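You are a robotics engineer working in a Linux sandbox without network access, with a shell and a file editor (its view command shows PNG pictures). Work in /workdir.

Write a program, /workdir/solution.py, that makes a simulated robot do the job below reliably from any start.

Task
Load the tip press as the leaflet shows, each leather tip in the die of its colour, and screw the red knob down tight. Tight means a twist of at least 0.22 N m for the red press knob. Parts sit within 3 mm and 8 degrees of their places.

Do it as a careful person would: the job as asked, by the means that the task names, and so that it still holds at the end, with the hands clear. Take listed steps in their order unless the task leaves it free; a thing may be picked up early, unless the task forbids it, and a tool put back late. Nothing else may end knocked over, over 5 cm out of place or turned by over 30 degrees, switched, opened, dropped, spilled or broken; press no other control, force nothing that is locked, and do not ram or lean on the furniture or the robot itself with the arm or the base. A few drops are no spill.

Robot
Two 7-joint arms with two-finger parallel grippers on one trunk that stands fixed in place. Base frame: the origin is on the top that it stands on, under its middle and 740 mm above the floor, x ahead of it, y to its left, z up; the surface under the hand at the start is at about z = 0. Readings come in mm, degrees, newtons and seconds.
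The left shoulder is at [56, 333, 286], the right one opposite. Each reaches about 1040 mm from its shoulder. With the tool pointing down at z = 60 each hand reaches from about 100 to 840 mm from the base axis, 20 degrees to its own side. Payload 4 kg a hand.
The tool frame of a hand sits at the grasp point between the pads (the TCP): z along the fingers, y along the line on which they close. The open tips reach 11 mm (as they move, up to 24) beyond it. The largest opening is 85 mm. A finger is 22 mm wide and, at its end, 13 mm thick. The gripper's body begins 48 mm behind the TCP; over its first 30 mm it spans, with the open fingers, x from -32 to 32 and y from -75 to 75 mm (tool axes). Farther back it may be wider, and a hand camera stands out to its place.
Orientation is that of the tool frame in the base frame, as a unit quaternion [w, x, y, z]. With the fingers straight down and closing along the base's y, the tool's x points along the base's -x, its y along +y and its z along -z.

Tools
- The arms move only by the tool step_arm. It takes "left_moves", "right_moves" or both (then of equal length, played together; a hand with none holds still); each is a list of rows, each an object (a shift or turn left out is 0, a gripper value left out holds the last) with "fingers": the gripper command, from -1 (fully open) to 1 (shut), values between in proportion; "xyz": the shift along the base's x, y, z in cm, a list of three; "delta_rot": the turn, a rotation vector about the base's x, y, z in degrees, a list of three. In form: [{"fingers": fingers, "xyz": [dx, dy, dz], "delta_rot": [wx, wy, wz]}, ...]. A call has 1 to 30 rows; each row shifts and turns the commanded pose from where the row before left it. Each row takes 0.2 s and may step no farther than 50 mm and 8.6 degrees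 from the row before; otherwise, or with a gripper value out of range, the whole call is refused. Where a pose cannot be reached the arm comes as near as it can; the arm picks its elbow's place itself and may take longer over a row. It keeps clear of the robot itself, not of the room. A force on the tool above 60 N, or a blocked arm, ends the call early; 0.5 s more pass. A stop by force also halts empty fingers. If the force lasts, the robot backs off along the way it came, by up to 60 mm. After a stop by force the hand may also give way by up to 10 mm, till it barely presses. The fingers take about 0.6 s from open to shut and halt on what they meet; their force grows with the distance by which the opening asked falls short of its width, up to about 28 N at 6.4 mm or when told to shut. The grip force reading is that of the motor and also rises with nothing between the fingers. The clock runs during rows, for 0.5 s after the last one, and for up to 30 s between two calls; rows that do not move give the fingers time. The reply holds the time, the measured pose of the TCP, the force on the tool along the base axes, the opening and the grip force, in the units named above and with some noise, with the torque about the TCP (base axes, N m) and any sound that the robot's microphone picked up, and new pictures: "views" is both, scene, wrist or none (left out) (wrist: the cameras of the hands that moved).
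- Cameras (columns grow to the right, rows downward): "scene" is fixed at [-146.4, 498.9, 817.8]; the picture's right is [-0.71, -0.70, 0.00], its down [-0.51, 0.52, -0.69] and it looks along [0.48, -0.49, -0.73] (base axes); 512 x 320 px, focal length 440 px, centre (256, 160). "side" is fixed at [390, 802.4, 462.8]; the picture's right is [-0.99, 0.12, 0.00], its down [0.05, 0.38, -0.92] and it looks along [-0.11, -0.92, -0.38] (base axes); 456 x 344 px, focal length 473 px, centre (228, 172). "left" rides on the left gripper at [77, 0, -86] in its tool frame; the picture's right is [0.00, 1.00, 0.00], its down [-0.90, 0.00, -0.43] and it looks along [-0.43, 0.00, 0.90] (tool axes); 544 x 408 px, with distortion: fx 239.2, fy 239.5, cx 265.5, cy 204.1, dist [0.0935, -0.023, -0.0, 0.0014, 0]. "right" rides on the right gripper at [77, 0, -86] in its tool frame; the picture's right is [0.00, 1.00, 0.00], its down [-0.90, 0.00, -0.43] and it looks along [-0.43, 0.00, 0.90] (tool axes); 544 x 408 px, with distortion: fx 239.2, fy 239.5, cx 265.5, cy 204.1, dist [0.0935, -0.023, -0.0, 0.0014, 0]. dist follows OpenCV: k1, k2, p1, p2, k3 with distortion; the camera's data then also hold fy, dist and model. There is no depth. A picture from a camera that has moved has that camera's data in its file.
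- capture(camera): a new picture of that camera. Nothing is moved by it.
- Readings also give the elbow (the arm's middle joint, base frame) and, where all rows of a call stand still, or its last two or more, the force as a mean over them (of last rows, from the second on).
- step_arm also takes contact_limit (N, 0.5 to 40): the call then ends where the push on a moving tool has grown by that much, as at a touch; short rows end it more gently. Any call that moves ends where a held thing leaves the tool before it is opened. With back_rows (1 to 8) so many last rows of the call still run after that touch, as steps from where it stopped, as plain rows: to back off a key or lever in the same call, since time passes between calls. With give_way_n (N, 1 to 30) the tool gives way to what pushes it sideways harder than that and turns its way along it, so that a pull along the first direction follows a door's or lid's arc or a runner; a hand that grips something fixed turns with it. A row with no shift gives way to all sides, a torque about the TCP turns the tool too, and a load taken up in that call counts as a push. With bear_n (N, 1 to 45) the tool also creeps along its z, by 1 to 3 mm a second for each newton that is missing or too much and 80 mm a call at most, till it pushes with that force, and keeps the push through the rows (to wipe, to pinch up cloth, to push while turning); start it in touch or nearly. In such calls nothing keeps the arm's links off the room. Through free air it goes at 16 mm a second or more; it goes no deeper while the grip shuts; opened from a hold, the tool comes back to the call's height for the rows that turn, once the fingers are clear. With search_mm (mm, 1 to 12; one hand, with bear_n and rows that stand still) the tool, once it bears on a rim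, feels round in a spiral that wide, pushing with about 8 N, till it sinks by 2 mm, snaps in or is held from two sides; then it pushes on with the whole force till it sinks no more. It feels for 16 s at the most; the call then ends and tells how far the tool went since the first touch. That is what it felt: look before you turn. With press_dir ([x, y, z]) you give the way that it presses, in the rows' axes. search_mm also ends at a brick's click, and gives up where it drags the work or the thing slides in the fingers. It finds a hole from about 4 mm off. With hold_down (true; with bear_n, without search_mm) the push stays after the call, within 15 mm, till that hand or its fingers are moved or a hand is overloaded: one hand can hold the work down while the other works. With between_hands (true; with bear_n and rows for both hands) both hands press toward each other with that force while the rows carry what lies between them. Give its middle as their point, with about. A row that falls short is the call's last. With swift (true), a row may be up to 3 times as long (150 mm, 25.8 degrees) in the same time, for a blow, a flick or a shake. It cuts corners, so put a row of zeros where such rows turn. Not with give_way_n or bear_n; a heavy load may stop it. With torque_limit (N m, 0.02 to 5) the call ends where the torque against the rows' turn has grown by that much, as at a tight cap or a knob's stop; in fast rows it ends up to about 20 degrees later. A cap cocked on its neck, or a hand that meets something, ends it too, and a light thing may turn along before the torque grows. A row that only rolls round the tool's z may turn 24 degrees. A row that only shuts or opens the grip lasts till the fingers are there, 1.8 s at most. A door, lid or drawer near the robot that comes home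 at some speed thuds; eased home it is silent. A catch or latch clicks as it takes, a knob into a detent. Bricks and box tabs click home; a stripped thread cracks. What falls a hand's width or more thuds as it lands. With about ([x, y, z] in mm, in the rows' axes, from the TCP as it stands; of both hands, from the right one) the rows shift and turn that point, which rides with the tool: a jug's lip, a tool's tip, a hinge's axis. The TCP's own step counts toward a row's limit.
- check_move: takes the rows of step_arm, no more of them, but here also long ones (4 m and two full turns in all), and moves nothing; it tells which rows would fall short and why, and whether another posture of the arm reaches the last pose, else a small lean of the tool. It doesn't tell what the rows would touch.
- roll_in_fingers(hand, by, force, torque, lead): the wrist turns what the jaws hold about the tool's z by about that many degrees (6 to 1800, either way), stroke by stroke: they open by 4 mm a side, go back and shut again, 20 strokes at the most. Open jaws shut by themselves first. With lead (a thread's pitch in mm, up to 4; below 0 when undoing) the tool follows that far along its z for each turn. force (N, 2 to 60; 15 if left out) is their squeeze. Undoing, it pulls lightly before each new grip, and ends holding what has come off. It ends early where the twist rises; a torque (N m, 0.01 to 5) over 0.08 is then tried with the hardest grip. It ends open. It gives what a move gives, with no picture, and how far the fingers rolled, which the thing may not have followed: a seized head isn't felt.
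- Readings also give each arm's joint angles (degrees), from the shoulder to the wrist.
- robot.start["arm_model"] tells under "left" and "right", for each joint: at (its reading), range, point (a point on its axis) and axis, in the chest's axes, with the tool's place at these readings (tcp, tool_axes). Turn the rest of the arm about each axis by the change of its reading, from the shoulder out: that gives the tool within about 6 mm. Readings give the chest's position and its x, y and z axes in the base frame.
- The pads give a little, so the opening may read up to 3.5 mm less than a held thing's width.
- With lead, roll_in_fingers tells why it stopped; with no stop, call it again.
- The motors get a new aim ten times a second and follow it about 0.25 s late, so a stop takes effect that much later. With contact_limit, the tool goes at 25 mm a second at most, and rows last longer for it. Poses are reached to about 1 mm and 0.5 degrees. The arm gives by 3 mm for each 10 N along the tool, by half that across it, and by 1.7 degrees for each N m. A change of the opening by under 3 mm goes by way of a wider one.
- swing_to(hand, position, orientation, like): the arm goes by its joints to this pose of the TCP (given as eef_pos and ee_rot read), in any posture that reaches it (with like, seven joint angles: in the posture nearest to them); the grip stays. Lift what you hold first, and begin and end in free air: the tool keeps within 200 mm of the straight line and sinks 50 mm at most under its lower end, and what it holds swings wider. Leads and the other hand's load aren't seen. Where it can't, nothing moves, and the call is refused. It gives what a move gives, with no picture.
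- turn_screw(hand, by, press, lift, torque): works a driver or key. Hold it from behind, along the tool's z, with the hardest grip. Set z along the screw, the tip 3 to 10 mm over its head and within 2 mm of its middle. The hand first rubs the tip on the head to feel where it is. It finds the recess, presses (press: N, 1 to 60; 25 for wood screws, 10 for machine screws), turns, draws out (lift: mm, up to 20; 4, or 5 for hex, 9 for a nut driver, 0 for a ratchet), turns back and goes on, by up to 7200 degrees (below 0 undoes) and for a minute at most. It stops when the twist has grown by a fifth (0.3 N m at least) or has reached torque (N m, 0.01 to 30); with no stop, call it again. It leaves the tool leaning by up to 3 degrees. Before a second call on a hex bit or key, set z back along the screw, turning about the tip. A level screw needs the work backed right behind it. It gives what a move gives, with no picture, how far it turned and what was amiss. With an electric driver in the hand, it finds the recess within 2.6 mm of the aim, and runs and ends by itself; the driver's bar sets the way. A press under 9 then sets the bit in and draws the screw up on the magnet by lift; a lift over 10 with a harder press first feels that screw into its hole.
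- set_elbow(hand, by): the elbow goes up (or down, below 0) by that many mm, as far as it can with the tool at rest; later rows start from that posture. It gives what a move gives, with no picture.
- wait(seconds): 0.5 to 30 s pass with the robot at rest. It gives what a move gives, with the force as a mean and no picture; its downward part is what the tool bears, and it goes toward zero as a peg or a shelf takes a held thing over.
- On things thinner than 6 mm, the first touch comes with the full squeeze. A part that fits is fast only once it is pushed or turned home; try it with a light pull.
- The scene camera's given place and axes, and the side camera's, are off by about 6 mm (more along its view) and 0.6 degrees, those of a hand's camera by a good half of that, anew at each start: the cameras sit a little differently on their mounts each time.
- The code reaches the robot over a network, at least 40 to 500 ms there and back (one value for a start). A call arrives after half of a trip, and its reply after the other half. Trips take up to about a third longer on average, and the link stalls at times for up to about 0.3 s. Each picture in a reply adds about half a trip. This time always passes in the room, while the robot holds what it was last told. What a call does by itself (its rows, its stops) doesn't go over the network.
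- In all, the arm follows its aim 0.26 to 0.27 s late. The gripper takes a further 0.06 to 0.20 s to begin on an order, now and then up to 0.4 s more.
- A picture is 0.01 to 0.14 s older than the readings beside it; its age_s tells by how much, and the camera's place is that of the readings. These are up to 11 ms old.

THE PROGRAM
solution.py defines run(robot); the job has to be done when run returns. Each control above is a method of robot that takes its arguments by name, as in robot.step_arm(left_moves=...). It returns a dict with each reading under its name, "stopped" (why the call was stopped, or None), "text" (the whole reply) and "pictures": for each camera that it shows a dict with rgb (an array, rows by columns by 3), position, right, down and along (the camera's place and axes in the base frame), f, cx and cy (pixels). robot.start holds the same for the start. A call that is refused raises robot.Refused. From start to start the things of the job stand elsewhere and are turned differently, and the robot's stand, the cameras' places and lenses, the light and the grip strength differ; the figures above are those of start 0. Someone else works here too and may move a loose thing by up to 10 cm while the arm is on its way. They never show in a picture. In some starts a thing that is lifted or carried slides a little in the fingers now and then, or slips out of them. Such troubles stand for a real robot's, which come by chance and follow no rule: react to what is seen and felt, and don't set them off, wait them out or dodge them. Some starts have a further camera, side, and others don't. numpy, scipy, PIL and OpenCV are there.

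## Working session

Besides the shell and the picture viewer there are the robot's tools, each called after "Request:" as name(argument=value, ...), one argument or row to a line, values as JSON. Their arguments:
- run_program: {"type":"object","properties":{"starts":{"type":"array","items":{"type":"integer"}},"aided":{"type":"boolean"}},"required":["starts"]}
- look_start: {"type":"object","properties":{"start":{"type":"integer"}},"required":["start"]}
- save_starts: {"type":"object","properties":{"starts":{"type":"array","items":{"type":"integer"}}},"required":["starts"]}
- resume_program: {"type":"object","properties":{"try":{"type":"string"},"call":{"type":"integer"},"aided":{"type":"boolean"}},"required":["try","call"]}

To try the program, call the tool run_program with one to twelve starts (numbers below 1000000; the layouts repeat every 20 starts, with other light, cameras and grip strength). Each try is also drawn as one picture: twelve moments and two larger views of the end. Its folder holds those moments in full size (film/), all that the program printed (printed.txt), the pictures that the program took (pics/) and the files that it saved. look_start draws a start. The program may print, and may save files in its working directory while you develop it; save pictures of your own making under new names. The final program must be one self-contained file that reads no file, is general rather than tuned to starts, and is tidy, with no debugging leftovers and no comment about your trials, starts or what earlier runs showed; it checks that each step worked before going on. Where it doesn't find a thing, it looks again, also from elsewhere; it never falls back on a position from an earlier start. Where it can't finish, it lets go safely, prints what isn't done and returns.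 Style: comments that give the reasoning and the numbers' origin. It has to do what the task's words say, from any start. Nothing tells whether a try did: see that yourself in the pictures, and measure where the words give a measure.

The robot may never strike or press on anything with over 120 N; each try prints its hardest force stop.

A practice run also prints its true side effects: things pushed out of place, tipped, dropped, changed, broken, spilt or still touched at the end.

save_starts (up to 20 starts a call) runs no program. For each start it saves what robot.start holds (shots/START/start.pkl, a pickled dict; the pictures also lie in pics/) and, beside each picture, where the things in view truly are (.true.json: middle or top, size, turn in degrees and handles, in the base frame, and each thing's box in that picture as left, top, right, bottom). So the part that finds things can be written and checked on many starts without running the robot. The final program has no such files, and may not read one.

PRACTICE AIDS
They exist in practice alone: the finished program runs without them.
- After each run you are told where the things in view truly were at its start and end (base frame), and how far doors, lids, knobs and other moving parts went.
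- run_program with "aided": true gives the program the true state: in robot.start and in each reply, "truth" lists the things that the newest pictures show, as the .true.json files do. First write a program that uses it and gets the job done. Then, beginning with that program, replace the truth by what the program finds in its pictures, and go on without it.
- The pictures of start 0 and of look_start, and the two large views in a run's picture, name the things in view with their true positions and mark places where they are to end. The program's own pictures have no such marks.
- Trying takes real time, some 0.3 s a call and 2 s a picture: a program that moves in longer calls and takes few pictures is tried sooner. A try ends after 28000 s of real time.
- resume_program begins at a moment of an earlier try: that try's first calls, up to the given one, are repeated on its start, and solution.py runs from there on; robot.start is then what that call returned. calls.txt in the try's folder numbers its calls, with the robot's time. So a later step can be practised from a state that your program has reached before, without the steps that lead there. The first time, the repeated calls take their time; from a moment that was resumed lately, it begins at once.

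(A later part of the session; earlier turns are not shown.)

```bash
cd /workdir && cat src/60_job.py
```

```text
# ---------------------------------------------------------------------------------------------
# The job
# ---------------------------------------------------------------------------------------------

# Tool places (for the left hand; mirrored for the right) and leans that overlook the table from
# above the stud's height and short of the leaflet.
SURVEY = [((357, 250, 230), 0), ((357, 50, 230), 0), ((263, 60, 210), 25), ((263, 230, 210), 25)]


ATTEMPTS = 16  # for each step; setting a part aside to grip it anew and checking a seat count too
AWKWARD = 7.0  # what it is worth, in the planner's costs, not to have to set a part aside first
TOUCH = 3.0  # N: well over the force reading's noise, and under the 7 N that slide the base
HOVER = 14.0  # the last look is taken from this high over a mouth
FUNNEL = 3.0  # the mouths are chamfered by this much: a part sinks 1 mm less for each mm it is off
RIM_FELT = 1.6  # a die's rim is felt about this much higher than the pictures put it
PUSHES = 10  # to find a mouth's middle
TORQUE = 0.3  # N m: the 0.22 asked for, with a margin for the reading's noise
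PITCH = 1.25  # of an M8 thread


class Job:
    def __init__(self, robot):
        readings = dict(robot.start)
        self.arms = [Arm(robot, side, readings) for side in ("left", "right")]
        self.scene = Scene()
        self.planner = GraspPlanner(self.scene)
        self.seats = []
        self.unchecked = []  # seats that may have gained or lost their part since they were last looked at
        self.dropped_over = []  # places where a part has left the fingers
        self.missed = []  # places where a part was seen but could not be taken, once for each time
        self.base_known = self.tight = False

    # ---- getting about

    def unfold(self):
        """Bring both hands to rest, the outer one first, and their elbows up."""
        arms = sorted(self.arms, key=lambda arm: -arm.sign * arm.place[1])
        for arm in arms:
            arm.line(arm.place + [-40, 0, max(0, 340 - arm.place[2])], arm.axes, 30)
        for arm in arms:
            arm.line(*arm.rest_pose, 40)
            arm.swing(*arm.rest_pose)

    def rest(self, arm):
        place, axes = arm.rest_pose
        if length(arm.place - place) > 20:
            self.planner.travel(arm, place, axes)
        if abs(arm.read("joint angles")[2]) > 15:
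            arm.swing(place, axes)

    def travel(self, arm, place, axes):
        """Move one hand, with the other out of the way."""
        for other in self.arms:
            if other is not arm:
                self.rest(other)
        self.planner.travel(arm, place, axes)

    # ---- looking

    def look_at(self, target, distance, arms=None, **options):
        arm, place, axes = self.planner.viewpoint(arms or self.arms, target, distance, **options)
        self.travel(arm, place, axes)
        return arm, self.look_round(arm)

    @staticmethod
    def look_round(arm):
        """A picture of the room, with as little of the hand in the way as can be."""
        if arm.opening < 80 and not arm.held:
            arm.grip(85)
        view = arm.look()
        if arm.held:
            view.blank(arm.holding().world(1.2 * arm.held.shape.bounds))
        return view

    def look_twice(self, target, but=None):
        """Two views from different sides; the first is from high enough to allow for surprises."""
        arm, first = self.look_at(target, 220, but=but)
        return [first, self.look_at(target, 175, [arm], leans=(-15, 0, 15), earlier=[first], but=but)[1]]

    def overview(self):
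        views = []
        for arm, (place, lean) in itertools.product(self.arms, SURVEY):
            self.travel(arm, np.multiply(place, [1.0, arm.sign, 1.0]), tool_axes(arm.sign * 5.0, lean))
            views.append(self.look_round(arm))
        for arm in self.arms:
            arm.mount.balance([view for view in views if view.mount is arm.mount])
        return views

    def circle_base(self, arm):
        """Views of the base from all round; turning about two axes shows how the camera is mounted."""
        views = []
        for lean, distance in ((0, 250), (-20, 230), (20, 250), (-20, 260), (0, 210)):
            target = self.scene.base.world(DIE_TOP * UP)
            views.append(self.look_at(target, distance, [arm], leans=(lean, lean / 2), earlier=views, but=self.scene.base)[1])
        return views

    def survey(self):
        """Find everything, and measure the base and the cameras' mounts together."""
        scene = self.scene
        views = self.overview()
        scene.base = None
        scene.find_fixtures(views)
        if not (scene.base and scene.leaflet):
            raise Setback("the base and the leaflet were not both seen")
        close = [view for arm in self.arms[::-1] for view in self.circle_base(arm)]
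        things = [thing for thing in (scene.base, scene.board) if thing]
        fit(things, views + close, [LOOSE, FLAT][:len(things)], (10, 8, 6, 4, 3, 2, 1.5, 1.5),
            [scene.stand, scene.leaflet, *scene.fitted()], calibrate=True)
        if scene.base.support < SUPPORTED:
            raise Setback("the base could not be measured")
        fit([scene.leaflet], views + close, [FLAT], others=things)
        self.seats = self.seats or scene.seats(close)
        scene.find_parts(views + close)
        self.base_known = True

    def follow_base(self, views, others=()):
        """Take up how far the base has slid, if it is still about where it was."""
        base = self.scene.base.copy()
        fit([base], views, [FLAT], (5, 3, 2, 1.5), [*self.scene.things(self.scene.base), *others])
        if base.support < 0.35:
            self.base_known = False
            raise Setback("the base is not where it was")
        self.scene.base.place, self.scene.base.axes = base.place, base.axes

    def examine(self, place, name):
        """Look closely at a place; gives the part of that name that lies there, if one does."""
        views = self.look_twice(place)
        # Wide enough to show where a part went that was moved by 100 mm.
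        self.scene.find_parts(views, (place[:2], (135, 135)))
        there = [part for part in self.scene.loose if length((part.middle - place)[:2]) < 30]
        self.scene.loose = [part for part in self.scene.loose if part not in there or part.support > SUPPORTED or part.name != name]
        return next((part for part in there if part.name == name and part.support > SUPPORTED), None)

    def searches(self, name):
        """Ever wider searches for a part that is not where it was thought to be; yields after each."""
        while self.dropped_over:
            self.examine(self.dropped_over.pop(), None)
        yield
        self.scene.find_parts(self.overview())
        yield
        seat = next(seat for seat in self.seats if seat.name == name and seat not in self.scene.filled)
        if seat.shape is TIP and any(self.clear_mouth(die, name) for die in self.seats[:len(DIES)]):
            yield
        elif self.seated(seat):
            self.scene.filled.append(seat)
            raise Setback(f"the {name} has fallen into its seat")
        places = table_grid(150.0, (340, 75), (300, 525)).reshape(-1, 3)
        for place in sorted(places, key=lambda place: length(place - self.scene.base.place)):
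            if min(self.scene.leaflet.distance(place), self.scene.stand.distance(place)) > 10:
                self.examine(place, None)
                yield

    def locate(self, name):
        """A loose part of this name, seen from close by just now."""
        for _ in self.searches(name):
            for _ in range(5):
                named = [part for part in self.scene.loose
                         if part.name == name and sum(length(part.middle - place) < 8 for place in self.missed) < 2]
                if not named:
                    break
                # The surest goes first, or one on the press, where it is in the way. That has to be
                # beyond doubt, since the dies, the stud and their shadows can feign a part.
                likeliest = max(named, key=lambda part: part.support + (
                    part.support > SUPPORTED + 0.1 and self.scene.base.distance(part.middle) < 25))
                part = self.examine(likeliest.middle, name)
                if part:
                    return part
        self.missed.clear()
        raise Setback(f"no {name} can be found that a hand could take", ATTEMPTS // 3)

    def measure_held(self, arm, view):
        """Fit the held part to the picture: first as it was gripped, then as if it had slid."""
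        if not arm.has_part():
            raise Setback(f"the {arm.held.name} has left the fingers")
        spin = 10 if arm.held.shape is KNOB else 0.3
        firm, slid = arm.holding(), arm.holding()
        fit([firm], [view], [[3, 2, 0.1, 0.3, 0.5, spin]], (4, 3, 2, 1.5), frame=arm.axes)
        fit([slid], [view], [[6, 1, 0.1, 0.3, 0.5, spin]], (12, 9, 6, 4, 3, 2, 1.5), frame=arm.axes)
        part = slid if slid.support > firm.support + 0.15 else firm
        if part.support > 0.3:
            arm.held.place, arm.held.axes = (part.place - arm.place) @ arm.axes, arm.axes.T @ part.axes
        return part

    # ---- handling

    @staticmethod
    def move(arm, place, axes, step=15.0, **options):
        stopped = arm.line(place, axes, step, **options)
        if stopped:
            raise Setback(f"the {arm.side} hand was stopped: {stopped}")

    def reach_round(self, arm, place, axes, way_in):
        """Bring the open fingers round a part; the last 30 mm, the parts' height, by feel.

        Each stretch starts from the measured pose, which takes out what the joints' friction left."""
        self.move(arm, place + 30 * way_in, axes)
        for height, step in ((7, 4), (3, 2)):
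            self.move(arm, place + height * way_in, axes, step, contact_limit=TOUCH + 1)
        arm.settle(place, axes, within=0.7, contact_limit=TOUCH + 1)

    def reach_seat(self, arm, seat, gauge, yaw, height, opening):
        """Bring the open fingers to where they would hold the gauge that high over a seat's mouth."""
        base = self.scene.base
        arm.grip(opening)
        self.travel(arm, *seat_pose(base, seat, gauge, yaw, (height + APPROACH) * UP))
        self.follow_base([arm.look()])
        self.reach_round(arm, *seat_pose(base, seat, gauge, yaw, height * UP), base.axis)

    def clear_mouth(self, seat, name):
        """Set aside the tip that may have fallen on this die; gives whether there was one.

        It would stick on edge, half above the rim, which is too little to fit edges to. So the fingers
        shut 1 mm over the rim, in two directions: from most they turn it and catch it by its faces."""
        base = self.scene.base
        gauge, height, opening = Thing(TIP, finger_reach(TIP.height) * UP, tool_axes(0.0)), RIM_FELT + 1, 24.0
        places, axes = seat_pose(base, seat, gauge, YAWS, height * UP)
        costs = np.array([self.planner.costs(arm, places, axes, opening, 1.0, APPROACH * base.axis) for arm in self.arms])
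        pairs = np.add.outer(costs.min(0), costs.min(0)) + 12 * np.cos(np.radians(np.subtract.outer(YAWS, YAWS))) ** 2
        for i in np.unravel_index(np.argmin(pairs), pairs.shape) if np.isfinite(pairs.min()) else ():
            arm = self.arms[np.argmin(costs[:, i])]
            self.reach_seat(arm, seat, gauge, YAWS[i], height, opening)
            arm.grip(0)
            if arm.opening > TIP.height - 3.5:
                arm.held, arm.held_width = Thing.around(TIP, gauge.place + UP, turn(90 * X), name), arm.opening
            else:
                arm.grip(opening)
            self.move(arm, arm.place + APPROACH * base.axis, arm.axes, 5)
            if arm.held:
                self.set_aside(arm, 0)
                return True
        return False

    def pick(self, part, grasp):
        arm = grasp.arm
        place, axes = grasp.pose(part)
        arm.grip(grasp.opening)
        self.travel(arm, place + APPROACH * UP, axes)
        fit([part], [arm.look()], [FLAT], (5, 3, 2, 1.5), self.scene.things(part))
        if part.seen > 30 and part.support < 0.35:
            raise Setback(f"the {part.name} is no longer where it was")
        place, axes = grasp.pose(part)
        self.reach_round(arm, place, axes, UP)
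        arm.grip(0)
        arm.held_width = grasp.width
        if not arm.has_part():
            width = arm.opening
            arm.grip(grasp.opening)
            self.missed.append(part.middle)
            raise Setback(f"the fingers shut to {width:.1f} mm, not on a {part.name}")
        self.scene.loose.remove(part)
        # Shutting centres the part along y; along x and z it stays where it lay.
        arm.held = grasp.held
        arm.held.place += (place - arm.place) @ axes * [1, 0, 1]
        self.move(arm, place + APPROACH * UP, axes, 10)

    def let_go(self, arm, way_out):
        part = arm.holding()
        arm.grip(arm.opening + SPARE / 2 + 1)
        arm.held = None
        self.scene.loose.insert(0, part)
        place = arm.place + way_out
        # The robot stops once if it notices only now that the part is gone.
        if arm.line(place, arm.axes, 10):
            self.move(arm, place, arm.axes, 10)

    def set_aside(self, arm, lean):
        """Put the held part down on free ground."""
        self.measure_held(arm, arm.look())
        place, axes = self.planner.free_pose(self.arms, arm, lean)
        self.travel(arm, place + APPROACH * UP, axes)
        arm.line(place + 8 * UP, axes, 4, contact_limit=TOUCH)
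        arm.line(place - 1.5 * UP, axes, 1, contact_limit=TOUCH)
        if not arm.has_part():
            raise Setback(f"the {arm.held.name} has left the fingers")
        self.let_go(arm, APPROACH * UP)

    def insert(self, arm, seat):
        """Take the held part into its seat's mouth, and let it go there."""
        base = self.scene.base
        costs = self.planner.seat_costs(arm, seat, arm.held, arm.held_width)
        if not np.isfinite(costs.min()):
            raise Setback(f"the {seat.name} cannot be seated as it is held")

        def pose(offset):
            return seat_pose(base, seat, arm.held, YAWS[np.argmin(costs)], offset)

        def feel(start, reach):
            """Let the part down till it touches, and bear on it till it sinks no more; gives where it is then."""
            arm.settle(*pose(start), within=0.4, contact_limit=TOUCH)
            touched = arm.line(*pose(start - reach * UP), 1, contact_limit=TOUCH)
            for _ in range(8 if touched and arm.has_part() else 0):
                before = arm.place
                arm.rows([{"xyz": [0, 0, 0]}] * 6, bear_n=TOUCH + 1, press_dir=(-base.axis).tolist())
                if not 1 < (before - arm.place) @ base.axis < 40 or not arm.has_part():
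                    break
            if not arm.has_part():
                raise Setback(f"the {seat.name} has left the fingers")
            if not touched:
                # The base is gone, or a part that should lie underneath is missing.
                self.doubt(self.scene.filled)
                self.move(arm, *pose(APPROACH * UP), 10)
                raise Setback(f"the {seat.name} met nothing where it should rest")
            return base.local(arm.holding().place) - seat.mouth

        # Part and mouth are measured in the same picture, so the camera's errors cancel.
        self.travel(arm, *pose(APPROACH * UP))
        beside = 8 * unit(seat.mouth * [1, 1, 0] + 1e-3 * X)
        for offset in (HOVER * UP, HOVER * UP + beside):
            view = arm.look()
            self.follow_base([view], [self.measure_held(arm, view)])
            self.move(arm, *pose(offset), 4, contact_limit=TOUCH + 1)
        # Pictures give heights to 2 mm only, too coarse to tell a part in the mouth from one on the
        # rim, which would wedge when let go. So the rim's height is felt first.
        rim = feel(beside + 9 * UP, 15)[2]
        spots = table_grid(0.25, (0, 0), (6, 6)).reshape(-1, 3)
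        misfit = 2 * np.log1p(length(spots) ** 2)  # of each spot, as the mouth's true middle
        for _ in range(PUSHES):
            self.move(arm, arm.place + 3 * base.axis, arm.axes)
            at = feel(spots[np.argmin(misfit)] + (rim + 2) * UP, seat.depth + 6)
            depth = rim - at[2]
            if depth > min(seat.depth - 2, FUNNEL + 1):
                self.doubt([seat])
                return self.let_go(arm, (depth + APPROACH) * base.axis)
            # The depth tells how far off the middle is, and the funnel's side pushes toward it.
            off, push = spots - at * [1, 1, 0], arm.read("mean force") @ base.axes
            misfit += np.minimum((np.maximum(FUNNEL - length(off), 0) - depth) ** 2 / 0.2, 6) - (depth > 0.5) * unit(off) @ push
            self.move(arm, arm.place + depth * base.axis, arm.axes)
        raise Setback(f"the {seat.name} does not go in")

    def tip_in_die(self, seat):
        """Look straight into a die: an empty one shows its steel floor."""
        base = self.scene.base
        views = [self.look_at(base.world(seat.mouth), 190, leans=(27, 15), but=base)[1]]
        self.follow_base(views)
        around = heading(np.arange(0, 360, 15.0))
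        floor = colours_of(base.world(seat.place + np.vstack([2 * around, 4 * around])), views, [base])
        rim = colours_of(base.world(seat.mouth + 10 * around), views, [base])
        if not len(floor) or not len(rim):
            raise Setback(f"the die for the {seat.name} cannot be seen into")
        # In ln G, leather is 0.2 to 0.6 darker than its die's rim, and steel 0.4 to 0.8 brighter.
        return f"{colour_name(floor)} tip" == seat.name and np.median(floor[:, 0]) < np.median(rim[:, 0]) + 0.2

    def seated(self, seat):
        """Look whether the seat has its part."""
        scene = self.scene
        meant = seat.part(scene.base)
        scene.loose = [part for part in scene.loose if length((part.middle - meant.middle)[:2]) > 8]
        if seat.shape is TIP:
            return self.tip_in_die(seat)
        views = self.look_twice(meant.middle + meant.shape.height / 2 * UP, but=scene.base)
        self.follow_base(views, [meant])
        meant = seat.part(scene.base)
        # The part may have stuck anywhere between the mouth and the seat.
        rises = np.arange(0, seat.mouth[2] - seat.place[2] + 1, 4)
        guesses = [Thing(seat.shape, meant.place + rise * meant.axis, meant.axes @ turn(spin * UP), seat.name)
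                   for rise in rises for spin in ((0, 15, 30) if seat.shape is KNOB else (0,))]
        part = best_fit(guesses, views, LOOSE, scene.things())
        off = meant.local(part.place)
        highest = seat.mouth[2] - seat.place[2] - seat.depth + 4
        if part.support < SUPPORTED:
            return False
        # The die or the stud sets its place exactly; the limits only allow for the fit's errors.
        if length(off[:2]) < 6 and -4 < off[2] < highest and angle_between(part.axis, meant.axis) < 14:
            return True
        scene.loose.insert(0, part)
        return False

    def doubt(self, seats):
        """Have the seats looked at again, but for those whose part lies under another."""
        for seat in seats:
            top = self.scene.base.world(seat.place + (seat.shape.height + 2) * UP)
            if seat not in self.unchecked and all(part.distance(top) > 0 for part in self.scene.fitted()):
                self.unchecked.append(seat)

    def check(self, seat):
        filled = self.scene.filled
        if seat in filled:
            filled.remove(seat)
        seated = self.seated(seat)
        self.unchecked.remove(seat)
        if not seated:
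            raise Setback(f"the {seat.name} is not in its seat")
        filled.append(seat)

    def free(self, part):
        """For a part that is hemmed in: set aside a loose neighbour, or else the part itself by a snug grasp."""
        neighbours = [other for other in self.scene.loose if other is not part and other.distance(part.middle) < 45]
        for other, snug in itertools.product([*neighbours, part], (False, True)):
            aside = self.planner.grasp(self.arms, other, snug=snug)
            if aside:
                self.pick(other, aside)
                return self.set_aside(aside.arm, aside.lean)
        self.missed.append(part.middle)
        raise Setback(f"no hand can grip the {part.name} at {np.round(part.middle)}")

    def fill(self, seat):
        """One attempt at a seat: take its part there or, if it lies badly, set it aside more upright."""
        part = self.locate(seat.name)
        grasp = tilt_cost(part.shape, angle_between(part.axis, UP)) < 3.5 and self.planner.grasp(self.arms, part, seat)
        if not grasp or grasp.cost > AWKWARD:
            aside = self.planner.grasp(self.arms, part)
            if aside and (not grasp or aside.cost + AWKWARD < grasp.cost):
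                self.pick(part, aside)
                return self.set_aside(aside.arm, aside.lean)
        if not grasp:
            return self.free(part)
        self.pick(part, grasp)
        self.insert(grasp.arm, seat)

    def measure_knob(self, views):
        """The knob on the stud, and how far it is above its seat."""
        seat, base = self.seats[-1], self.scene.base
        meant = seat.part(base)
        guesses = [Thing(KNOB, meant.place + rise * meant.axis, meant.axes @ turn(spin * UP), "knob")
                   for rise in (0, 4, 8) for spin in (0, 15, 30)]
        knob = best_fit(guesses, views, LOOSE, [thing for thing in self.scene.things() if thing.shape is not KNOB])
        if knob.support < SUPPORTED:
            self.scene.filled.remove(seat)
            raise Setback("the knob is not on the stud")
        return knob, meant.local(knob.place)[2]

    def tighten(self):
        """One attempt at screwing the knob down; gives whether it is tight."""
        base, seat = self.scene.base, self.seats[-1]
        views = self.look_twice(base.world(seat.place + KNOB.height * UP), but=base)
        self.follow_base(views)
        rise = self.measure_knob(views)[1]
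        pinch = PINCHES[KNOB][0]
        gauge = Thing(KNOB, (finger_reach(pinch.width) + 8) * UP, tool_axes(0.0))
        height = seat.place[2] + rise - seat.mouth[2]
        # A stroke turns the hand by up to 150 degrees, so it needs room all round.
        options = []
        for arm in self.arms:
            places, axes = seat_pose(base, seat, gauge, YAWS, height * UP)
            costs = np.minimum(self.planner.costs(arm, places, axes, 60, 2.0, APPROACH * base.axis), 99)
            middling = np.abs(arm.kinematics.solve(places, axes)[0][:, 6]) / 60
            options += [(cost, arm, yaw) for cost, yaw in zip(costs + middling + np.percentile(costs, 75), YAWS)]
        cost, arm, yaw = min(options, key=lambda option: option[0])
        if cost > 99:
            raise Setback("no hand has room to turn the knob")
        self.reach_seat(arm, seat, gauge, yaw, height, pinch.width + 20)
        # 8 mm of thread take six turns; twelve allow for slip.
        for _ in range(6):
            stopped = arm.call("roll_in_fingers", hand=arm.side, by=720, force=15, torque=TORQUE, lead=PITCH)
            if stopped:
                break
        self.move(arm, arm.place + APPROACH * base.axis, arm.axes, 10)
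        views = self.look_twice(base.world(seat.place + KNOB.height * UP), but=base)
        self.follow_base(views)
        rise = self.measure_knob(views)[1]
        if "torque asked for" not in (stopped or "") or rise > 2:
            raise Setback(f"the knob stands {rise:.1f} mm above the plate; turning ended with: {stopped}")
        return True

    # ---- the whole job

    def recover(self):
        """After a setback: back off, find the base if it is lost, and empty the hands."""
        for arm in self.arms:
            if arm.place[2] < 170:
                arm.line(arm.place + 30 * UP, arm.axes, 10, contact_limit=15)
            if arm.held:
                arm.grip(0)
            if arm.held and not arm.has_part():
                under = arm.holding().middle * [1, 1, 0]
                self.dropped_over.append(under + (self.scene.ground(under)[0] + 5) * UP)
                if self.scene.base.distance(under) < 60:  # it may have knocked others out, or fallen into a seat
                    self.doubt([seat for seat in self.seats if seat.shape is not TIP
                                and (seat in self.scene.filled or seat.name == arm.held.name)])
                arm.held = None
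        if not self.base_known:
            self.survey()
        for arm in self.arms:
            if arm.held:
                self.set_aside(arm, min(range(-45, 46, 15), key=lambda lean: -(tool_axes(0.0, lean) @ arm.held.axis)[2]))

    def work(self):
        """Do the next open step till all are done, or till one has used up its attempts."""
        self.unfold()
        attempts, upset = {}, False
        while not self.tight:
            seat = next((seat for seat in self.seats if seat not in self.scene.filled), None)
            attempts[seat] = attempts.get(seat, 0) + 1
            if attempts[seat] > ATTEMPTS:
                return
            try:
                if upset:
                    self.recover()
                    upset = False
                if not self.base_known:
                    self.survey()
                elif self.unchecked:
                    self.check(self.unchecked[0])
                elif seat:
                    self.fill(seat)
                elif self.seats and len(self.scene.filled) == len(self.seats):
                    self.tight = self.tighten()
            except Setback as setback:
                print(f"Setback: {setback}.")
                attempts[seat] += setback.attempts - 1
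                # Whatever the cause, the next attempt should not come to the very same poses.
                self.planner.failed += [(arm, arm.place, arm.axes) for arm in self.arms]
                upset = True

    def finish(self):
        """Put down what is held, take the hands clear and say how things stand."""
        try:
            if not self.tight and self.seats:
                self.base_known = True
                self.recover()
            for arm in self.arms:
                self.rest(arm)
        except Setback as setback:
            print(f"The hands could not be cleared: {setback}.")
        missing = [seat.name for seat in self.seats if seat not in self.scene.filled] if self.seats else ["all parts"]
        print("Done: the press is loaded and its knob is tight." if self.tight else
              f"Not done: {', '.join(missing) or 'nothing'} still to be put in, and the knob is not tight.")
```

```bash
cd /workdir && cat src/70_run.py
```

```text
def run(robot):
    job = Job(robot)
    try:
        job.work()
    except Setback as setback:
        print(f"Setback: {setback}.")
    job.finish()
```

```bash
cd /workdir && cat src/00_head.py src/10_shapes.py
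```

```text
"""Load the tip press and screw its knob down.

The leaflet's order is: each tip into the die of its colour, a plunger shank down on each tip, the
plate hub up over the stud, the knob on top. Everything is found with the two hand cameras, by
fitting the edges of known shapes to their pictures. Each part is looked at closely before it is
taken, measured again in the fingers, and looked at once more where it was put.

Lengths are in mm, angles in degrees, in the robot's base frame unless said otherwise.
"""
import itertools

import cv2
import numpy as np
from scipy.spatial.transform import Rotation

X, Y, UP = np.eye(3)


class Setback(Exception):
    """A step did not go as planned; it may work after a fresh look."""

    def __init__(self, reason, attempts=1):
        super().__init__(reason)
        self.attempts = attempts  # how many of the step's attempts it uses up


def turn(vector):
    """The rotation matrix of a rotation vector (or of many) in degrees."""
    return Rotation.from_rotvec(np.radians(vector)).as_matrix()


def turn_vector(matrix):
    return np.degrees(Rotation.from_matrix(matrix).as_rotvec())


def length(vectors):
    return np.linalg.norm(vectors, axis=-1)


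def unit(vectors):
    return vectors / (length(vectors)[..., None] + 1e-12)


def angle_between(a, b):
    return np.degrees(np.arctan2(length(np.cross(a, b)), np.sum(a * b, axis=-1)))


def align(a, b):
    """The smallest rotation that takes direction a to direction b."""
    return turn(unit(np.cross(a, b)) * angle_between(a, b))


def heading(degrees):
    a = np.radians(degrees)
    return np.stack([np.cos(a), np.sin(a), np.zeros_like(a)], axis=-1)


# ---------------------------------------------------------------------------------------------
# Shapes. The sizes were measured from close pictures; z is up from a thing's underside.
# ---------------------------------------------------------------------------------------------

class Tube:
    """A piece along z: round, or else with so many flat sides, and with a bore if inner > 0."""

    def __init__(self, outer, low, high, inner=0.0, at=(0.0, 0.0), sides=0):
        self.outer, self.inner, self.low, self.high, self.sides = outer, inner, low, high, sides
        self.at = np.array([at[0], at[1], 0.0])
        self.core = outer * np.cos(np.pi / sides) if sides else outer

    def ring(self, radius, spacing):
        return self.at + radius * heading(np.linspace(0, 360, max(12, int(2 * np.pi * radius / spacing)), endpoint=False))

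    def edges(self, spacing):
        """Points on the rims and the steps from each point to the next."""
        rims = []
        for radius in [self.outer] * (not self.sides) + [self.inner] * (self.inner > 0):
            ring = self.ring(radius, spacing)
            rims.append((ring, (np.roll(ring, -1, 0) - np.roll(ring, 1, 0)) / 2))
        corners = self.at + self.outer * heading((np.arange(self.sides + 1) + 0.5) * 360 / max(self.sides, 1))
        rims += [line(a, b, spacing) for a, b in zip(corners, corners[1:])]
        return [(points + z * UP, steps) for points, steps in rims for z in (self.low, self.high)]

    def outline(self, eye, spacing):
        """The two straight lines along which a round wall turns out of sight."""
        if self.sides:
            return []
        to = (eye - self.at)[:2]
        facing = np.degrees(np.arctan2(to[1], to[0]))
        half = np.degrees(np.arccos(min(1.0, self.outer / (length(to) + 1e-9))))
        feet = self.at + self.outer * heading(np.array([facing - half, facing + half]))
        return [line(foot + self.low * UP, foot + self.high * UP, spacing) for foot in feet]

    def hides(self, points, rays, margin):
        rise = np.where(np.abs(rays[:, 2]) < 1e-9, 1e-9, rays[:, 2])
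        a, b = (self.low - margin - points[:, 2]) / rise, (self.high + margin - points[:, 2]) / rise
        enter, leave = np.maximum(np.minimum(a, b), 0), np.minimum(np.maximum(a, b), 1)
        start, way = (points - self.at)[:, :2], rays[:, :2]
        nearest = np.clip(-np.sum(start * way, 1) / (np.sum(way * way, 1) + 1e-9), enter, leave)
        closest, first, last = (length(start + way * t[:, None]) for t in (nearest, enter, leave))
        return ((leave > enter) & (closest < self.core + margin)
                & (np.maximum(first, last) > self.inner - margin - 9 * (self.inner == 0)))

    def distance(self, points):
        out = np.hypot(points[..., 0] - self.at[0], points[..., 1] - self.at[1]) - self.outer
        over = np.maximum(self.low - points[..., 2], points[..., 2] - self.high)
        return np.hypot(np.maximum(out, 0), np.maximum(over, 0)) + np.minimum(np.maximum(out, over), 0)


class Block:
    """A box between two corners."""

    def __init__(self, low, high):
        self.low, self.high = np.array(low, float), np.array(high, float)
        self.corners = np.array(list(itertools.product(*zip(self.low, self.high))))

    def edges(self, spacing):
        return [line(a, b, spacing) for a, b in itertools.combinations(self.corners, 2)
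                if np.count_nonzero(a != b) == 1]

    def outline(self, eye, spacing):
        return []

    def hides(self, points, rays, margin):
        rays = np.where(np.abs(rays) < 1e-9, 1e-9, rays)
        a, b = (self.low - margin - points) / rays, (self.high + margin - points) / rays
        return np.maximum(np.minimum(a, b).max(1), 0) < np.minimum(np.maximum(a, b).min(1), 1)

    def distance(self, points):
        out = np.maximum(self.low - points, points - self.high)
        return length(np.maximum(out, 0)) + np.minimum(out.max(-1), 0)


def line(a, b, spacing):
    n = max(2, int(length(b - a) / spacing))
    return a + np.outer((np.arange(n) + 0.5) / n, b - a), np.tile((b - a) / n, (n, 1))


class Shape:
    """Pieces that move as one, with their edges sampled about every `spacing` mm.

    The bulk takes up room as well, but its edges are not looked for."""

    def __init__(self, spacing, *pieces, bulk=()):
        self.spacing, self.pieces, self.solids = spacing, pieces, (*pieces, *bulk)
        self.edges = [edge for piece in pieces for edge in piece.edges(spacing)]
        self.points = np.vstack([points for points, _ in self.edges])
        self.middle = (self.points.min(0) + self.points.max(0)) / 2
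        self.height = self.points[:, 2].max()
        self.radius = length(self.points[:, :2]).max()
        self.size = length(self.points - self.middle).max()
        extent = np.vstack([self.points, *(block.corners for block in bulk)])
        self.bounds = Block(extent.min(0), extent.max(0)).corners


BOARD_TOP = 9.0
BASE_TOP, DIE_TOP, STUD_TOP = 16.0, 29.0, 85.0
DIES = 28.5 * heading(np.array([90.0, 210.0, 330.0]))

TIP = Shape(1.2, Tube(7.0, 0, 8))
PLUNGER = Shape(1.5, Tube(7.0, 0, 17.5), Tube(9.5, 17.5, 28))
PLATE = Shape(2.5, Tube(39.0, 0, 6.7, inner=4.6), Tube(12.8, 6.7, 20, inner=4.6))
KNOB = Shape(1.5, Tube(12.5, 0, 9, inner=4.2), Tube(20.6, 9, 21, inner=4.2, sides=8))
BASE = Shape(2.5, Block((-70, -52, 0), (70, 52, BASE_TOP)), Tube(4.0, BASE_TOP, STUD_TOP),
             *(Tube(12.5, BASE_TOP, DIE_TOP, inner=7.5, at=die) for die in DIES))
BOARD = Shape(6.0, Block((-200, -95, 0), (200, 95, BOARD_TOP)))
# The leaflet is an A3 sheet that leans back on a prop; its lower edge is just off the table.
LEAFLET = Shape(6.0, Block((0, -210, 0), (0.5, 210, 297)), bulk=[Block((0, -210, -5), (170, 210, 297))])
LEAFLET_LEAN, LEAFLET_FOOT = 30.0, 4.0
# What the robot itself has standing on the table: the trunk's foot, bracket and pole, and the
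# columns of the two arms.
STAND = Shape(20.0, Tube(51, 0, 52), Tube(44, 52, 84), Block((-118, -30, 84), (73, 30, 106)),
              Block((-130, -18, 106), (17, 18, 900)),
              Tube(50, 0, 340, at=(60, 330)), Tube(50, 0, 340, at=(60, -330)))


class Thing:
    """A shape at a place (of its origin) with its axes as the columns of a matrix."""

    def __init__(self, shape, place, axes=np.eye(3), name=""):
        self.shape, self.name = shape, name
        self.place, self.axes = np.array(place, float), np.array(axes, float)
        self.support = self.evidence = self.seen = 0.0

    @classmethod
    def around(cls, shape, middle, axes, name=""):
        return cls(shape, middle - axes @ shape.middle, axes, name)

    def copy(self):
        return Thing(self.shape, self.place, self.axes, self.name)

    @property
    def axis(self):
        return self.axes[:, 2]

    @property
    def middle(self):
        return self.world(self.shape.middle)

    def world(self, points):
        return points @ self.axes.T + self.place

    def local(self, points):
        return (points - self.place) @ self.axes

    def edges(self, eye):
        """Edge points as seen from the eye, hidden ones too, and the steps along the edges."""
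        shape = self.shape
        edges = shape.edges + [edge for piece in shape.pieces
                               for edge in piece.outline(self.local(eye), shape.spacing)]
        return self.world(np.vstack([e[0] for e in edges])), np.vstack([e[1] for e in edges]) @ self.axes.T

    def hides(self, points, eye, margin=-0.25):
        """Which points it covers; the default margin lets its own surface show."""
        hidden = np.zeros(len(points), bool)
        rays = eye - points
        near = length(np.cross(unit(rays), self.middle - eye)) < self.shape.size + 2 * abs(margin)
        if near.any():
            points, rays = self.local(points[near]), rays[near] @ self.axes
            hidden[near] = np.any([piece.hides(points, rays, margin) for piece in self.shape.pieces], 0)
        return hidden

    def distance(self, points):
        points = self.local(points)
        return np.min([piece.distance(points) for piece in self.shape.solids], 0)


def finger_reach(opening):
    """How far the finger tips reach beyond the TCP: they swing on an arc, from 11 mm when open
    to 24.4 mm when nearly shut."""
    return np.interp(opening, [0, 14, 25, 40, 55, 70, 85], [24.4, 24.3, 23.8, 22.3, 19.8, 16.2, 11.0])


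def loft(spacing, front, back):
    """Points on the skin between two rectangles, each given as (x0, x1, y0, y1, z)."""
    ends = [np.array([[x0, y0, z], [x1, y1, z]], float) for x0, x1, y0, y1, z in (front, back)]
    sizes = [max(abs(end[1, i] - end[0, i]) for end in ends) for i in (0, 1)] + [length(ends[0] - ends[1]).max()]
    steps = [np.linspace(0, 1, int(size / spacing) + 2) for size in sizes]
    grid = np.stack(np.meshgrid(*steps), -1).reshape(-1, 3)
    grid = grid[np.any((grid == 0) | (grid == 1), 1)]
    a, b = (end[0] + grid * (end[1] - end[0]) for end in ends)
    return a + grid[:, 2:] * (b - a)


def gripper_pieces(opening):
    """Pads, inner links, outer links and palm as convex clouds of points in the tool frame."""
    reach, half = finger_reach(opening), opening / 2
    finger = [loft(4.5, (-11, 11, half, half + 13, reach), (-11, 11, half, half + 13, reach - 40)),
              loft(8, (-16, 16, half, half + 26, reach - 40), (-19.5, 19.5, 4, 45, -72)),
              loft(12, (-14, 14, 58, 75, -28), (-14, 14, 40, 75, -75))]
    return finger + [piece * [1, -1, 1] for piece in finger] + [loft(12, (-33, 33, -42, 42, -54), (-38, 38, -45, 45, -80))]


# The rest of the hand: its body, the camera on its stalk, a box opposite, the wrist and its sensor.
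HAND_BACK = np.vstack([loft(18, (-40, 40, -42, 42, -80), (-44, 44, -44, 44, -300)),
                       loft(12, (68, 100, -15, 15, -80), (68, 100, -15, 15, -115)),
                       loft(15, (-58, -40, -25, 25, -66), (-58, -40, -25, 25, -108)),
                       loft(18, (44, 92, -46, 46, -136), (44, 92, -46, 46, -168))])
```

```bash
cd /workdir && cat src/40_arm.py src/50_plan.py
```

```text
# ---------------------------------------------------------------------------------------------
# The arms
# ---------------------------------------------------------------------------------------------

def tool_axes(yaw, lean=0.0):
    """Fingers down, leant about the line on which they close, and turned about the vertical.

    The camera is on the side opposite heading(yaw); a lean above 0 takes the wrist away from it."""
    return turn(np.multiply.outer(yaw, UP)) @ turn(np.multiply.outer(lean, Y)) @ np.diag([-1.0, 1.0, -1.0])


def between(start, end, step):
    """Poses (places, axes) along the straight way between two poses, the start left out."""
    shift, twist = end[0] - start[0], turn_vector(end[1] @ start[1].T)
    n = int(max(length(shift) / step, length(twist) / 8)) + 1  # a row may turn by 8.6 degrees
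    shares = np.arange(1, n + 1)[:, None] / n
    return start[0] + shares * shift, turn(shares * twist) @ start[1]


class Kinematics:
    """The robot's model of one arm, for many postures (rows of joint angles) at once."""

    def __init__(self, model, chest):
        self.at, self.range = np.array(model["at"]), np.array(model["range"])
        self.axes, self.points = unit(np.array(model["axis"])), np.array(model["point"]) + chest
        self.tcp = np.array(model["tcp"]) + chest
        self.tool = Rotation.from_matrix(np.transpose(model["tool_axes"])).as_matrix()

    def forward(self, joints):
        """The tool's places and axes, and a point on and the direction of each joint's axis."""
        spin, shift = np.tile(np.eye(3), (len(joints), 1, 1)), np.zeros((len(joints), 3))
        points, axes = np.empty((2, len(joints), 7, 3))
        for j in range(7):
            points[:, j], axes[:, j] = spin @ self.points[j] + shift, spin @ self.axes[j]
            spin = spin @ turn(np.outer(joints[:, j] - self.at[j], self.axes[j]))
            shift = points[:, j] - spin @ self.points[j]
        return spin @ self.tcp + shift, spin @ self.tool, points, axes

    def solve(self, places, axes, seed=None):
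        """Postures for the poses, near the seed or else with the elbow up, and how many degrees
        each stays clear of the joints' limits and of a straight wrist (negative: out of reach)."""
        joints = np.tile([0.0, 30, 0, 95, 0, 55, 0] if seed is None else seed, (len(places), 1))
        if seed is None:
            wrist = places - 310 * axes[:, :, 2] - self.points[1]
            joints[:, 0] = np.degrees(np.arctan2(wrist[:, 1], wrist[:, 0])) * self.axes[0, 2]
            left = self.forward(joints)[1].swapaxes(1, 2) @ axes
            roll = np.arctan2(left[:, 1, 0] - left[:, 0, 1], left[:, 0, 0] + left[:, 1, 1])
            joints[:, 6] = np.degrees(roll) * (self.axes[6] @ self.tool[:, 2])
        for step in range(14):
            now, now_axes, points, joint_axes = self.forward(joints)
            # 5 mm off counts as much as a degree off.
            error = np.c_[(places - now) / 5, turn_vector(axes @ now_axes.swapaxes(1, 2))]
            slopes = np.concatenate([np.radians(np.cross(joint_axes, now[:, None] - points)) / 5, joint_axes], 2)
            pull = joints * [0, 0, -0.5, 0, -0.1, 0, 0] * (seed is None and step < 10)
            rest = error - np.einsum("nj,njk->nk", pull, slopes)
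            damped = slopes.swapaxes(1, 2) @ slopes + 1e-3 * np.eye(6)
            change = pull + (slopes @ np.linalg.solve(damped, rest[..., None]))[..., 0]
            joints = joints + change / np.maximum(1, np.abs(change).max(1, keepdims=True) / 30)
        if seed is None:
            joints[:, 6] = (joints[:, 6] + 180) % 360 - 180
        # The last joint gets 6 degrees in reserve: at its limit the robot swings the elbow out.
        # The elbow gets 16: a straighter arm has only a few mm of reach left.
        room = np.minimum(joints - self.range[:, 0] - [0, 0, 0, 16, 0, 0, 0], self.range[:, 1] - joints) - [0, 0, 0, 0, 0, 0, 6]
        return joints, np.where(length(error) < 0.3, np.minimum(room.min(1), joints[:, 5] - 8), -99)


class Arm:
    """One arm with its gripper and camera. Both arms share the robot's latest readings."""

    def __init__(self, robot, side, readings):
        self.robot, self.side, self.readings = robot, side, readings
        self.sign = 1 if side == "left" else -1
        self.kinematics = Kinematics(robot.start["arm_model"][side], np.array(robot.start["chest position"]))
        self.mount = Mount()
        # Its rest is out to its own side and higher than the leaflet, where the other arm never comes.
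        self.rest_pose = np.array([380.0, self.sign * 560, 340]), tool_axes(self.sign * 90.0)
        self.held = None  # the part in the fingers, as a Thing in the tool frame
        self.held_width = 0.0

    def read(self, name):
        return np.array(self.readings[f"{self.side}_{name}"], float)

    @property
    def place(self):
        return self.read("eef_pos")

    @property
    def axes(self):
        return Rotation.from_quat(np.roll(self.read("ee_rot"), -1)).as_matrix()

    @property
    def opening(self):
        return float(self.read("gripper_width"))

    def call(self, control, **arguments):
        """Use one of the robot's controls; gives why it was stopped, or None."""
        try:
            reply = getattr(self.robot, control)(**arguments)
        except self.robot.Refused as refusal:
            raise Setback(f"the robot refused {control}: {refusal}") from None
        self.readings.update(reply)
        return reply["stopped"]

    def rows(self, rows, **options):
        return self.call("step_arm", **{f"{self.side}_moves": rows}, **options)

    def steps(self, places, axes):
        """The rows that lead from the measured pose through these poses."""
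        shifts = np.diff(np.vstack([self.place, places]), axis=0) / 10
        twists = turn_vector(axes @ np.concatenate([[self.axes], axes[:-1]]).swapaxes(1, 2))
        return [{"xyz": shift.tolist(), "delta_rot": twist.tolist()} for shift, twist in zip(shifts, twists)]

    def can_follow(self, places, axes):
        """Ask the robot, which knows its joints and its other arm better, about 30 of the poses."""
        some = np.unique(np.linspace(0, len(places) - 1, 30).round().astype(int))
        try:
            reply = self.robot.check_move(**{f"{self.side}_moves": self.steps(places[some], axes[some])})
        except self.robot.Refused:
            return False
        return "fall short" not in reply["text"]

    def follow(self, places, axes, **options):
        """Go through the poses and come to rest; gives why it stopped early, if it did."""
        rows = self.steps(places, axes) + [{"xyz": [0, 0, 0]}]
        for first in range(0, len(rows), 30):
            stopped = self.rows(rows[first:first + 30], **options)
            if stopped or length(self.place - places[:first + 30][-1]) > 8:
                return stopped or "it fell short"
        return None

    def line(self, place, axes, step=20.0, **options):
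        return self.follow(*between((self.place, self.axes), (place, axes), step), **options)

    def settle(self, place, axes, within=0.5, **options):
        """Work off the last millimetre, which the joints' friction leaves."""
        for _ in range(4):
            there = length(place - self.place) < within and length(turn_vector(axes @ self.axes.T)) < 0.5
            if there or self.line(place, axes, 1.5, **options):
                return

    def swing(self, place, axes):
        """Go by the joints, so as to arrive with the elbow up."""
        joints, _ = self.kinematics.solve(place[None], axes[None])
        self.call("swing_to", hand=self.side, position=place.tolist(), like=joints[0].tolist(),
                  orientation=np.roll(Rotation.from_matrix(axes).as_quat(), 1).tolist())

    def untwist(self):
        """If the wrist has bent over backward or the elbow is far out, begin afresh from the rest."""
        joints = self.read("joint angles")
        if joints[5] < 0 or abs(joints[2]) > 70:
            self.line(self.place + max(0, self.rest_pose[0][2] - self.place[2]) * UP, self.axes)
            self.swing(*self.rest_pose)

    def raise_elbow(self):
        """Rows let the elbow drift sideways; the plans count on it being up (third joint near 0)."""
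        if abs(self.read("joint angles")[2]) > 30:
            self.call("set_elbow", hand=self.side, by=200)

    def grip(self, opening):
        self.rows([{"fingers": float(np.clip(1 - opening / 42.5, -1, 1))}])

    def look(self):
        picture = self.robot.capture(camera=self.side)["pictures"][self.side]
        return View(picture, self.mount, self.place, self.axes, self.opening)

    def has_part(self):
        """The pads give by up to 3.5 mm, and the knob is 3 mm wider over its corners."""
        return -4 < self.opening - self.held_width < 4

    def holding(self):
        """The held part in the base frame."""
        return Thing(self.held.shape, self.place + self.axes @ self.held.place, self.axes @ self.held.axes, self.held.name)


# ---------------------------------------------------------------------------------------------
# Planning: where a hand can go and look from
# ---------------------------------------------------------------------------------------------

ROOMY = 30.0  # more clearance than this is not worth computing


def clearance(things, places, axes, opening, held=None):
    """For each tool pose, the least gap between the hand and the table or any of the things."""
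    pieces = [*gripper_pieces(opening), HAND_BACK] + ([held.world(held.shape.points[::3])] if held else [])
    # The pads' size is given; the links and the back of the hand are known only to a few mm.
    doubts = np.repeat([0, 1.5, 3, 0, 1.5, 3, 3, 5, 0][:len(pieces)], [len(piece) for piece in pieces])
    points = np.float32(np.vstack(pieces)) @ np.float32(axes).swapaxes(1, 2) + np.float32(places)[:, None]
    gaps = np.minimum((points[..., 2] - doubts).min(1), ROOMY)
    for thing in things:
        corners = thing.world(thing.shape.bounds)
        near = np.all((points > corners.min(0) - ROOMY) & (points < corners.max(0) + ROOMY), -1)
        pose, point = np.nonzero(near)
        np.minimum.at(gaps, pose, thing.distance(points[near]) - doubts[point] - 3 * (thing.shape is LEAFLET))
    return gaps


class Planner:
    """Rates tool poses against the scene and the arms' reach, and takes a hand from pose to pose."""

    def __init__(self, scene):
        self.scene = scene
        self.failed = []  # (arm, place, axes) that turned out not to work, to be avoided

    def costs(self, arm, places, axes, opening, least_gap, way_in=None):
        """How awkward each pose is (inf: impossible). way_in is the shift from each pose to where
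        the hand comes from in a straight line; that stretch has to be free as well."""
        joints, room = arm.kinematics.solve(places, axes)
        shares = (0,) if way_in is None else (0, 0.2, 0.55, 1)
        gaps = np.full((len(shares), len(places)), ROOMY)
        for gap, share in zip(gaps, shares):
            ok = np.flatnonzero((room > 0.5) & (gaps.min(0) >= least_gap))
            if len(ok):
                moved = (places + share * way_in if share else places)[ok]
                gap[ok] = clearance(self.scene.things(), moved, axes[ok], opening)
                if share == 1:
                    further, further_room = arm.kinematics.solve(moved, axes[ok])
                    room[ok] = np.where(np.abs(further - joints[ok]).max(1) < 45, np.minimum(room[ok], further_room), -99)
        cost = (np.abs(joints - arm.read("joint angles")).max(1) / 200 + 2 * np.maximum(0, 1 - room / 8)
                + 1.5 * (np.maximum(0, 1 - (gaps[:2] - least_gap) / 6) ** 2).sum(0) + np.maximum(0, -arm.sign * places[:, 1] - 100) / 100)
        for other, place, turned in self.failed:
            alike = length(turn_vector(axes @ turned.T)) < 35
            cost += (1.5 + 2 * alike) * (length(places - place) < 80) * (other is arm)
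        return np.where((room > 0.5) & (gaps.min(0) >= least_gap), cost, np.inf)

    def routes(self, arm, place, axes):
        """Ways to a pose, lowest first: straight up, across and straight down.

        The way across is a straight line in the joints' angles, which keeps them within limits
        and goes round the shoulder; on a detour the arm is drawn in or stretched out halfway.
        In a corner or at arm's length, the way up or down may have to be nearer the open table."""
        start, middle = (arm.place, arm.axes), arm.rest_pose[0] * [1, 0.25, 1]
        for retreats, detour, level in itertools.product(((0, 0), (60, 0), (0, 80), (60, 80)), (0, 30, -30), (0, 120, 170, 230, 300)):
            feet = [end + retreat * unit((middle - end) * [1, 1, 0]) for end, retreat in zip((start[0], place), retreats)]
            ends = [foot + max(0, level - foot[2]) * UP for foot in feet]
            first, room_first = arm.kinematics.solve(ends[0][None], start[1][None], arm.read("joint angles"))
            last, room_last = arm.kinematics.solve(ends[1][None], axes[None])
            if room_first < -20 or room_last < 0:
                continue
            shares = np.linspace(0, 1, 200)[:, None]
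            bulge = np.sin(np.pi * shares) * detour * [0, -0.6, 0, 1, 0, -0.4, 0]
            places, turns, _, _ = arm.kinematics.forward(first + shares * (last - first) + bulge)
            places += (1 - shares) * (ends[0] - places[0]) + shares * (ends[1] - places[-1])
            # Keep a pose for about every 20 mm or 7 degrees.
            strides = np.maximum(length(np.diff(places, axis=0)) / 20, length(turn_vector(turns[1:] @ turns[:-1].swapaxes(1, 2))) / 6)
            keep = np.r_[np.diff(np.floor(np.cumsum(strides))) > 0, True]
            rise = [start, (feet[0], start[1]), (ends[0], start[1])]
            fall = [(ends[1], turns[-1]), (ends[1], axes), (feet[1], axes), (place, axes)]
            legs = [*(between(a, b, 20) for a, b in zip(rise, rise[1:])), (places[1:][keep], turns[1:][keep]),
                    *(between(a, b, 20) for a, b in zip(fall, fall[1:]))]
            yield np.vstack([leg[0] for leg in legs]), np.vstack([leg[1] for leg in legs])

    def travel(self, arm, place, axes):
        """Take the hand, and what it holds, to a pose in free air."""
        arm.untwist()
        things = self.scene.things()
        at_ends = clearance(things, np.array([arm.place, place]), np.array([arm.axes, axes]), arm.opening, arm.held)
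        for places, turns in self.routes(arm, place, axes):
            # 15 mm all the way, but for the stretch that leads out of or into a narrow place.
            needed = np.minimum.reduce([np.full(len(places), 15.0), at_ends[0] - 1 + length((places - arm.place)[:, :2]) / 4,
                                        at_ends[1] - 1 + length((places - place)[:, :2]) / 4])
            if np.all(clearance(things, places, turns, arm.opening, arm.held) >= needed) and arm.can_follow(places, turns):
                problem = arm.follow(places, turns)
                if not problem:
                    return arm.raise_elbow()
                break
        else:
            problem = "no way there is free"
        self.failed.append((arm, place, axes))
        raise Setback(f"the {arm.side} hand did not get to {np.round(place)}: {problem}")

    def viewpoint(self, arms, target, distance, leans=(0, -15, 15), earlier=(), but=None):
        """An arm and a pose from which the target shows between the open fingers, about that far
        from the camera and, if possible, from a direction 40 degrees off the earlier views'."""
        yaw, lean, far = (a.ravel() for a in np.meshgrid(np.arange(0.0, 360, 20), leans, [0, 50, 110]))
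        axes = tool_axes(yaw, lean)
        rays = axes @ turn(-27 * Y) @ UP
        eyes = target - rays * (distance + far)[:, None]
        places = eyes - axes @ CAMERA_PLACE
        cost = far / 50 + np.abs(lean - leans[0]) / 20
        for view in earlier:
            cost += 4 * np.maximum(0, 1 - angle_between(rays, target - view.eye) / 40)
            cost += 2 * np.maximum(0, 1 - angle_between(axes[:, :, 1], view.tool_axes[:, 1]) / 60)
        for thing in self.scene.things(but):
            if thing.distance(target) < 150 and thing.distance(target) > 2:
                cost += [5 * thing.hides(target[None], eye, min(8, thing.distance(target) - 1))[0] for eye in eyes]
        costs = np.array([cost + self.costs(arm, places, axes, 85, 18) for arm in arms])
        which, best = np.unravel_index(np.argmin(costs), costs.shape)
        if not np.isfinite(costs[which, best]):
            raise Setback(f"no hand can look at {np.round(target)}")
        return arms[which], places[best], axes[best]
```

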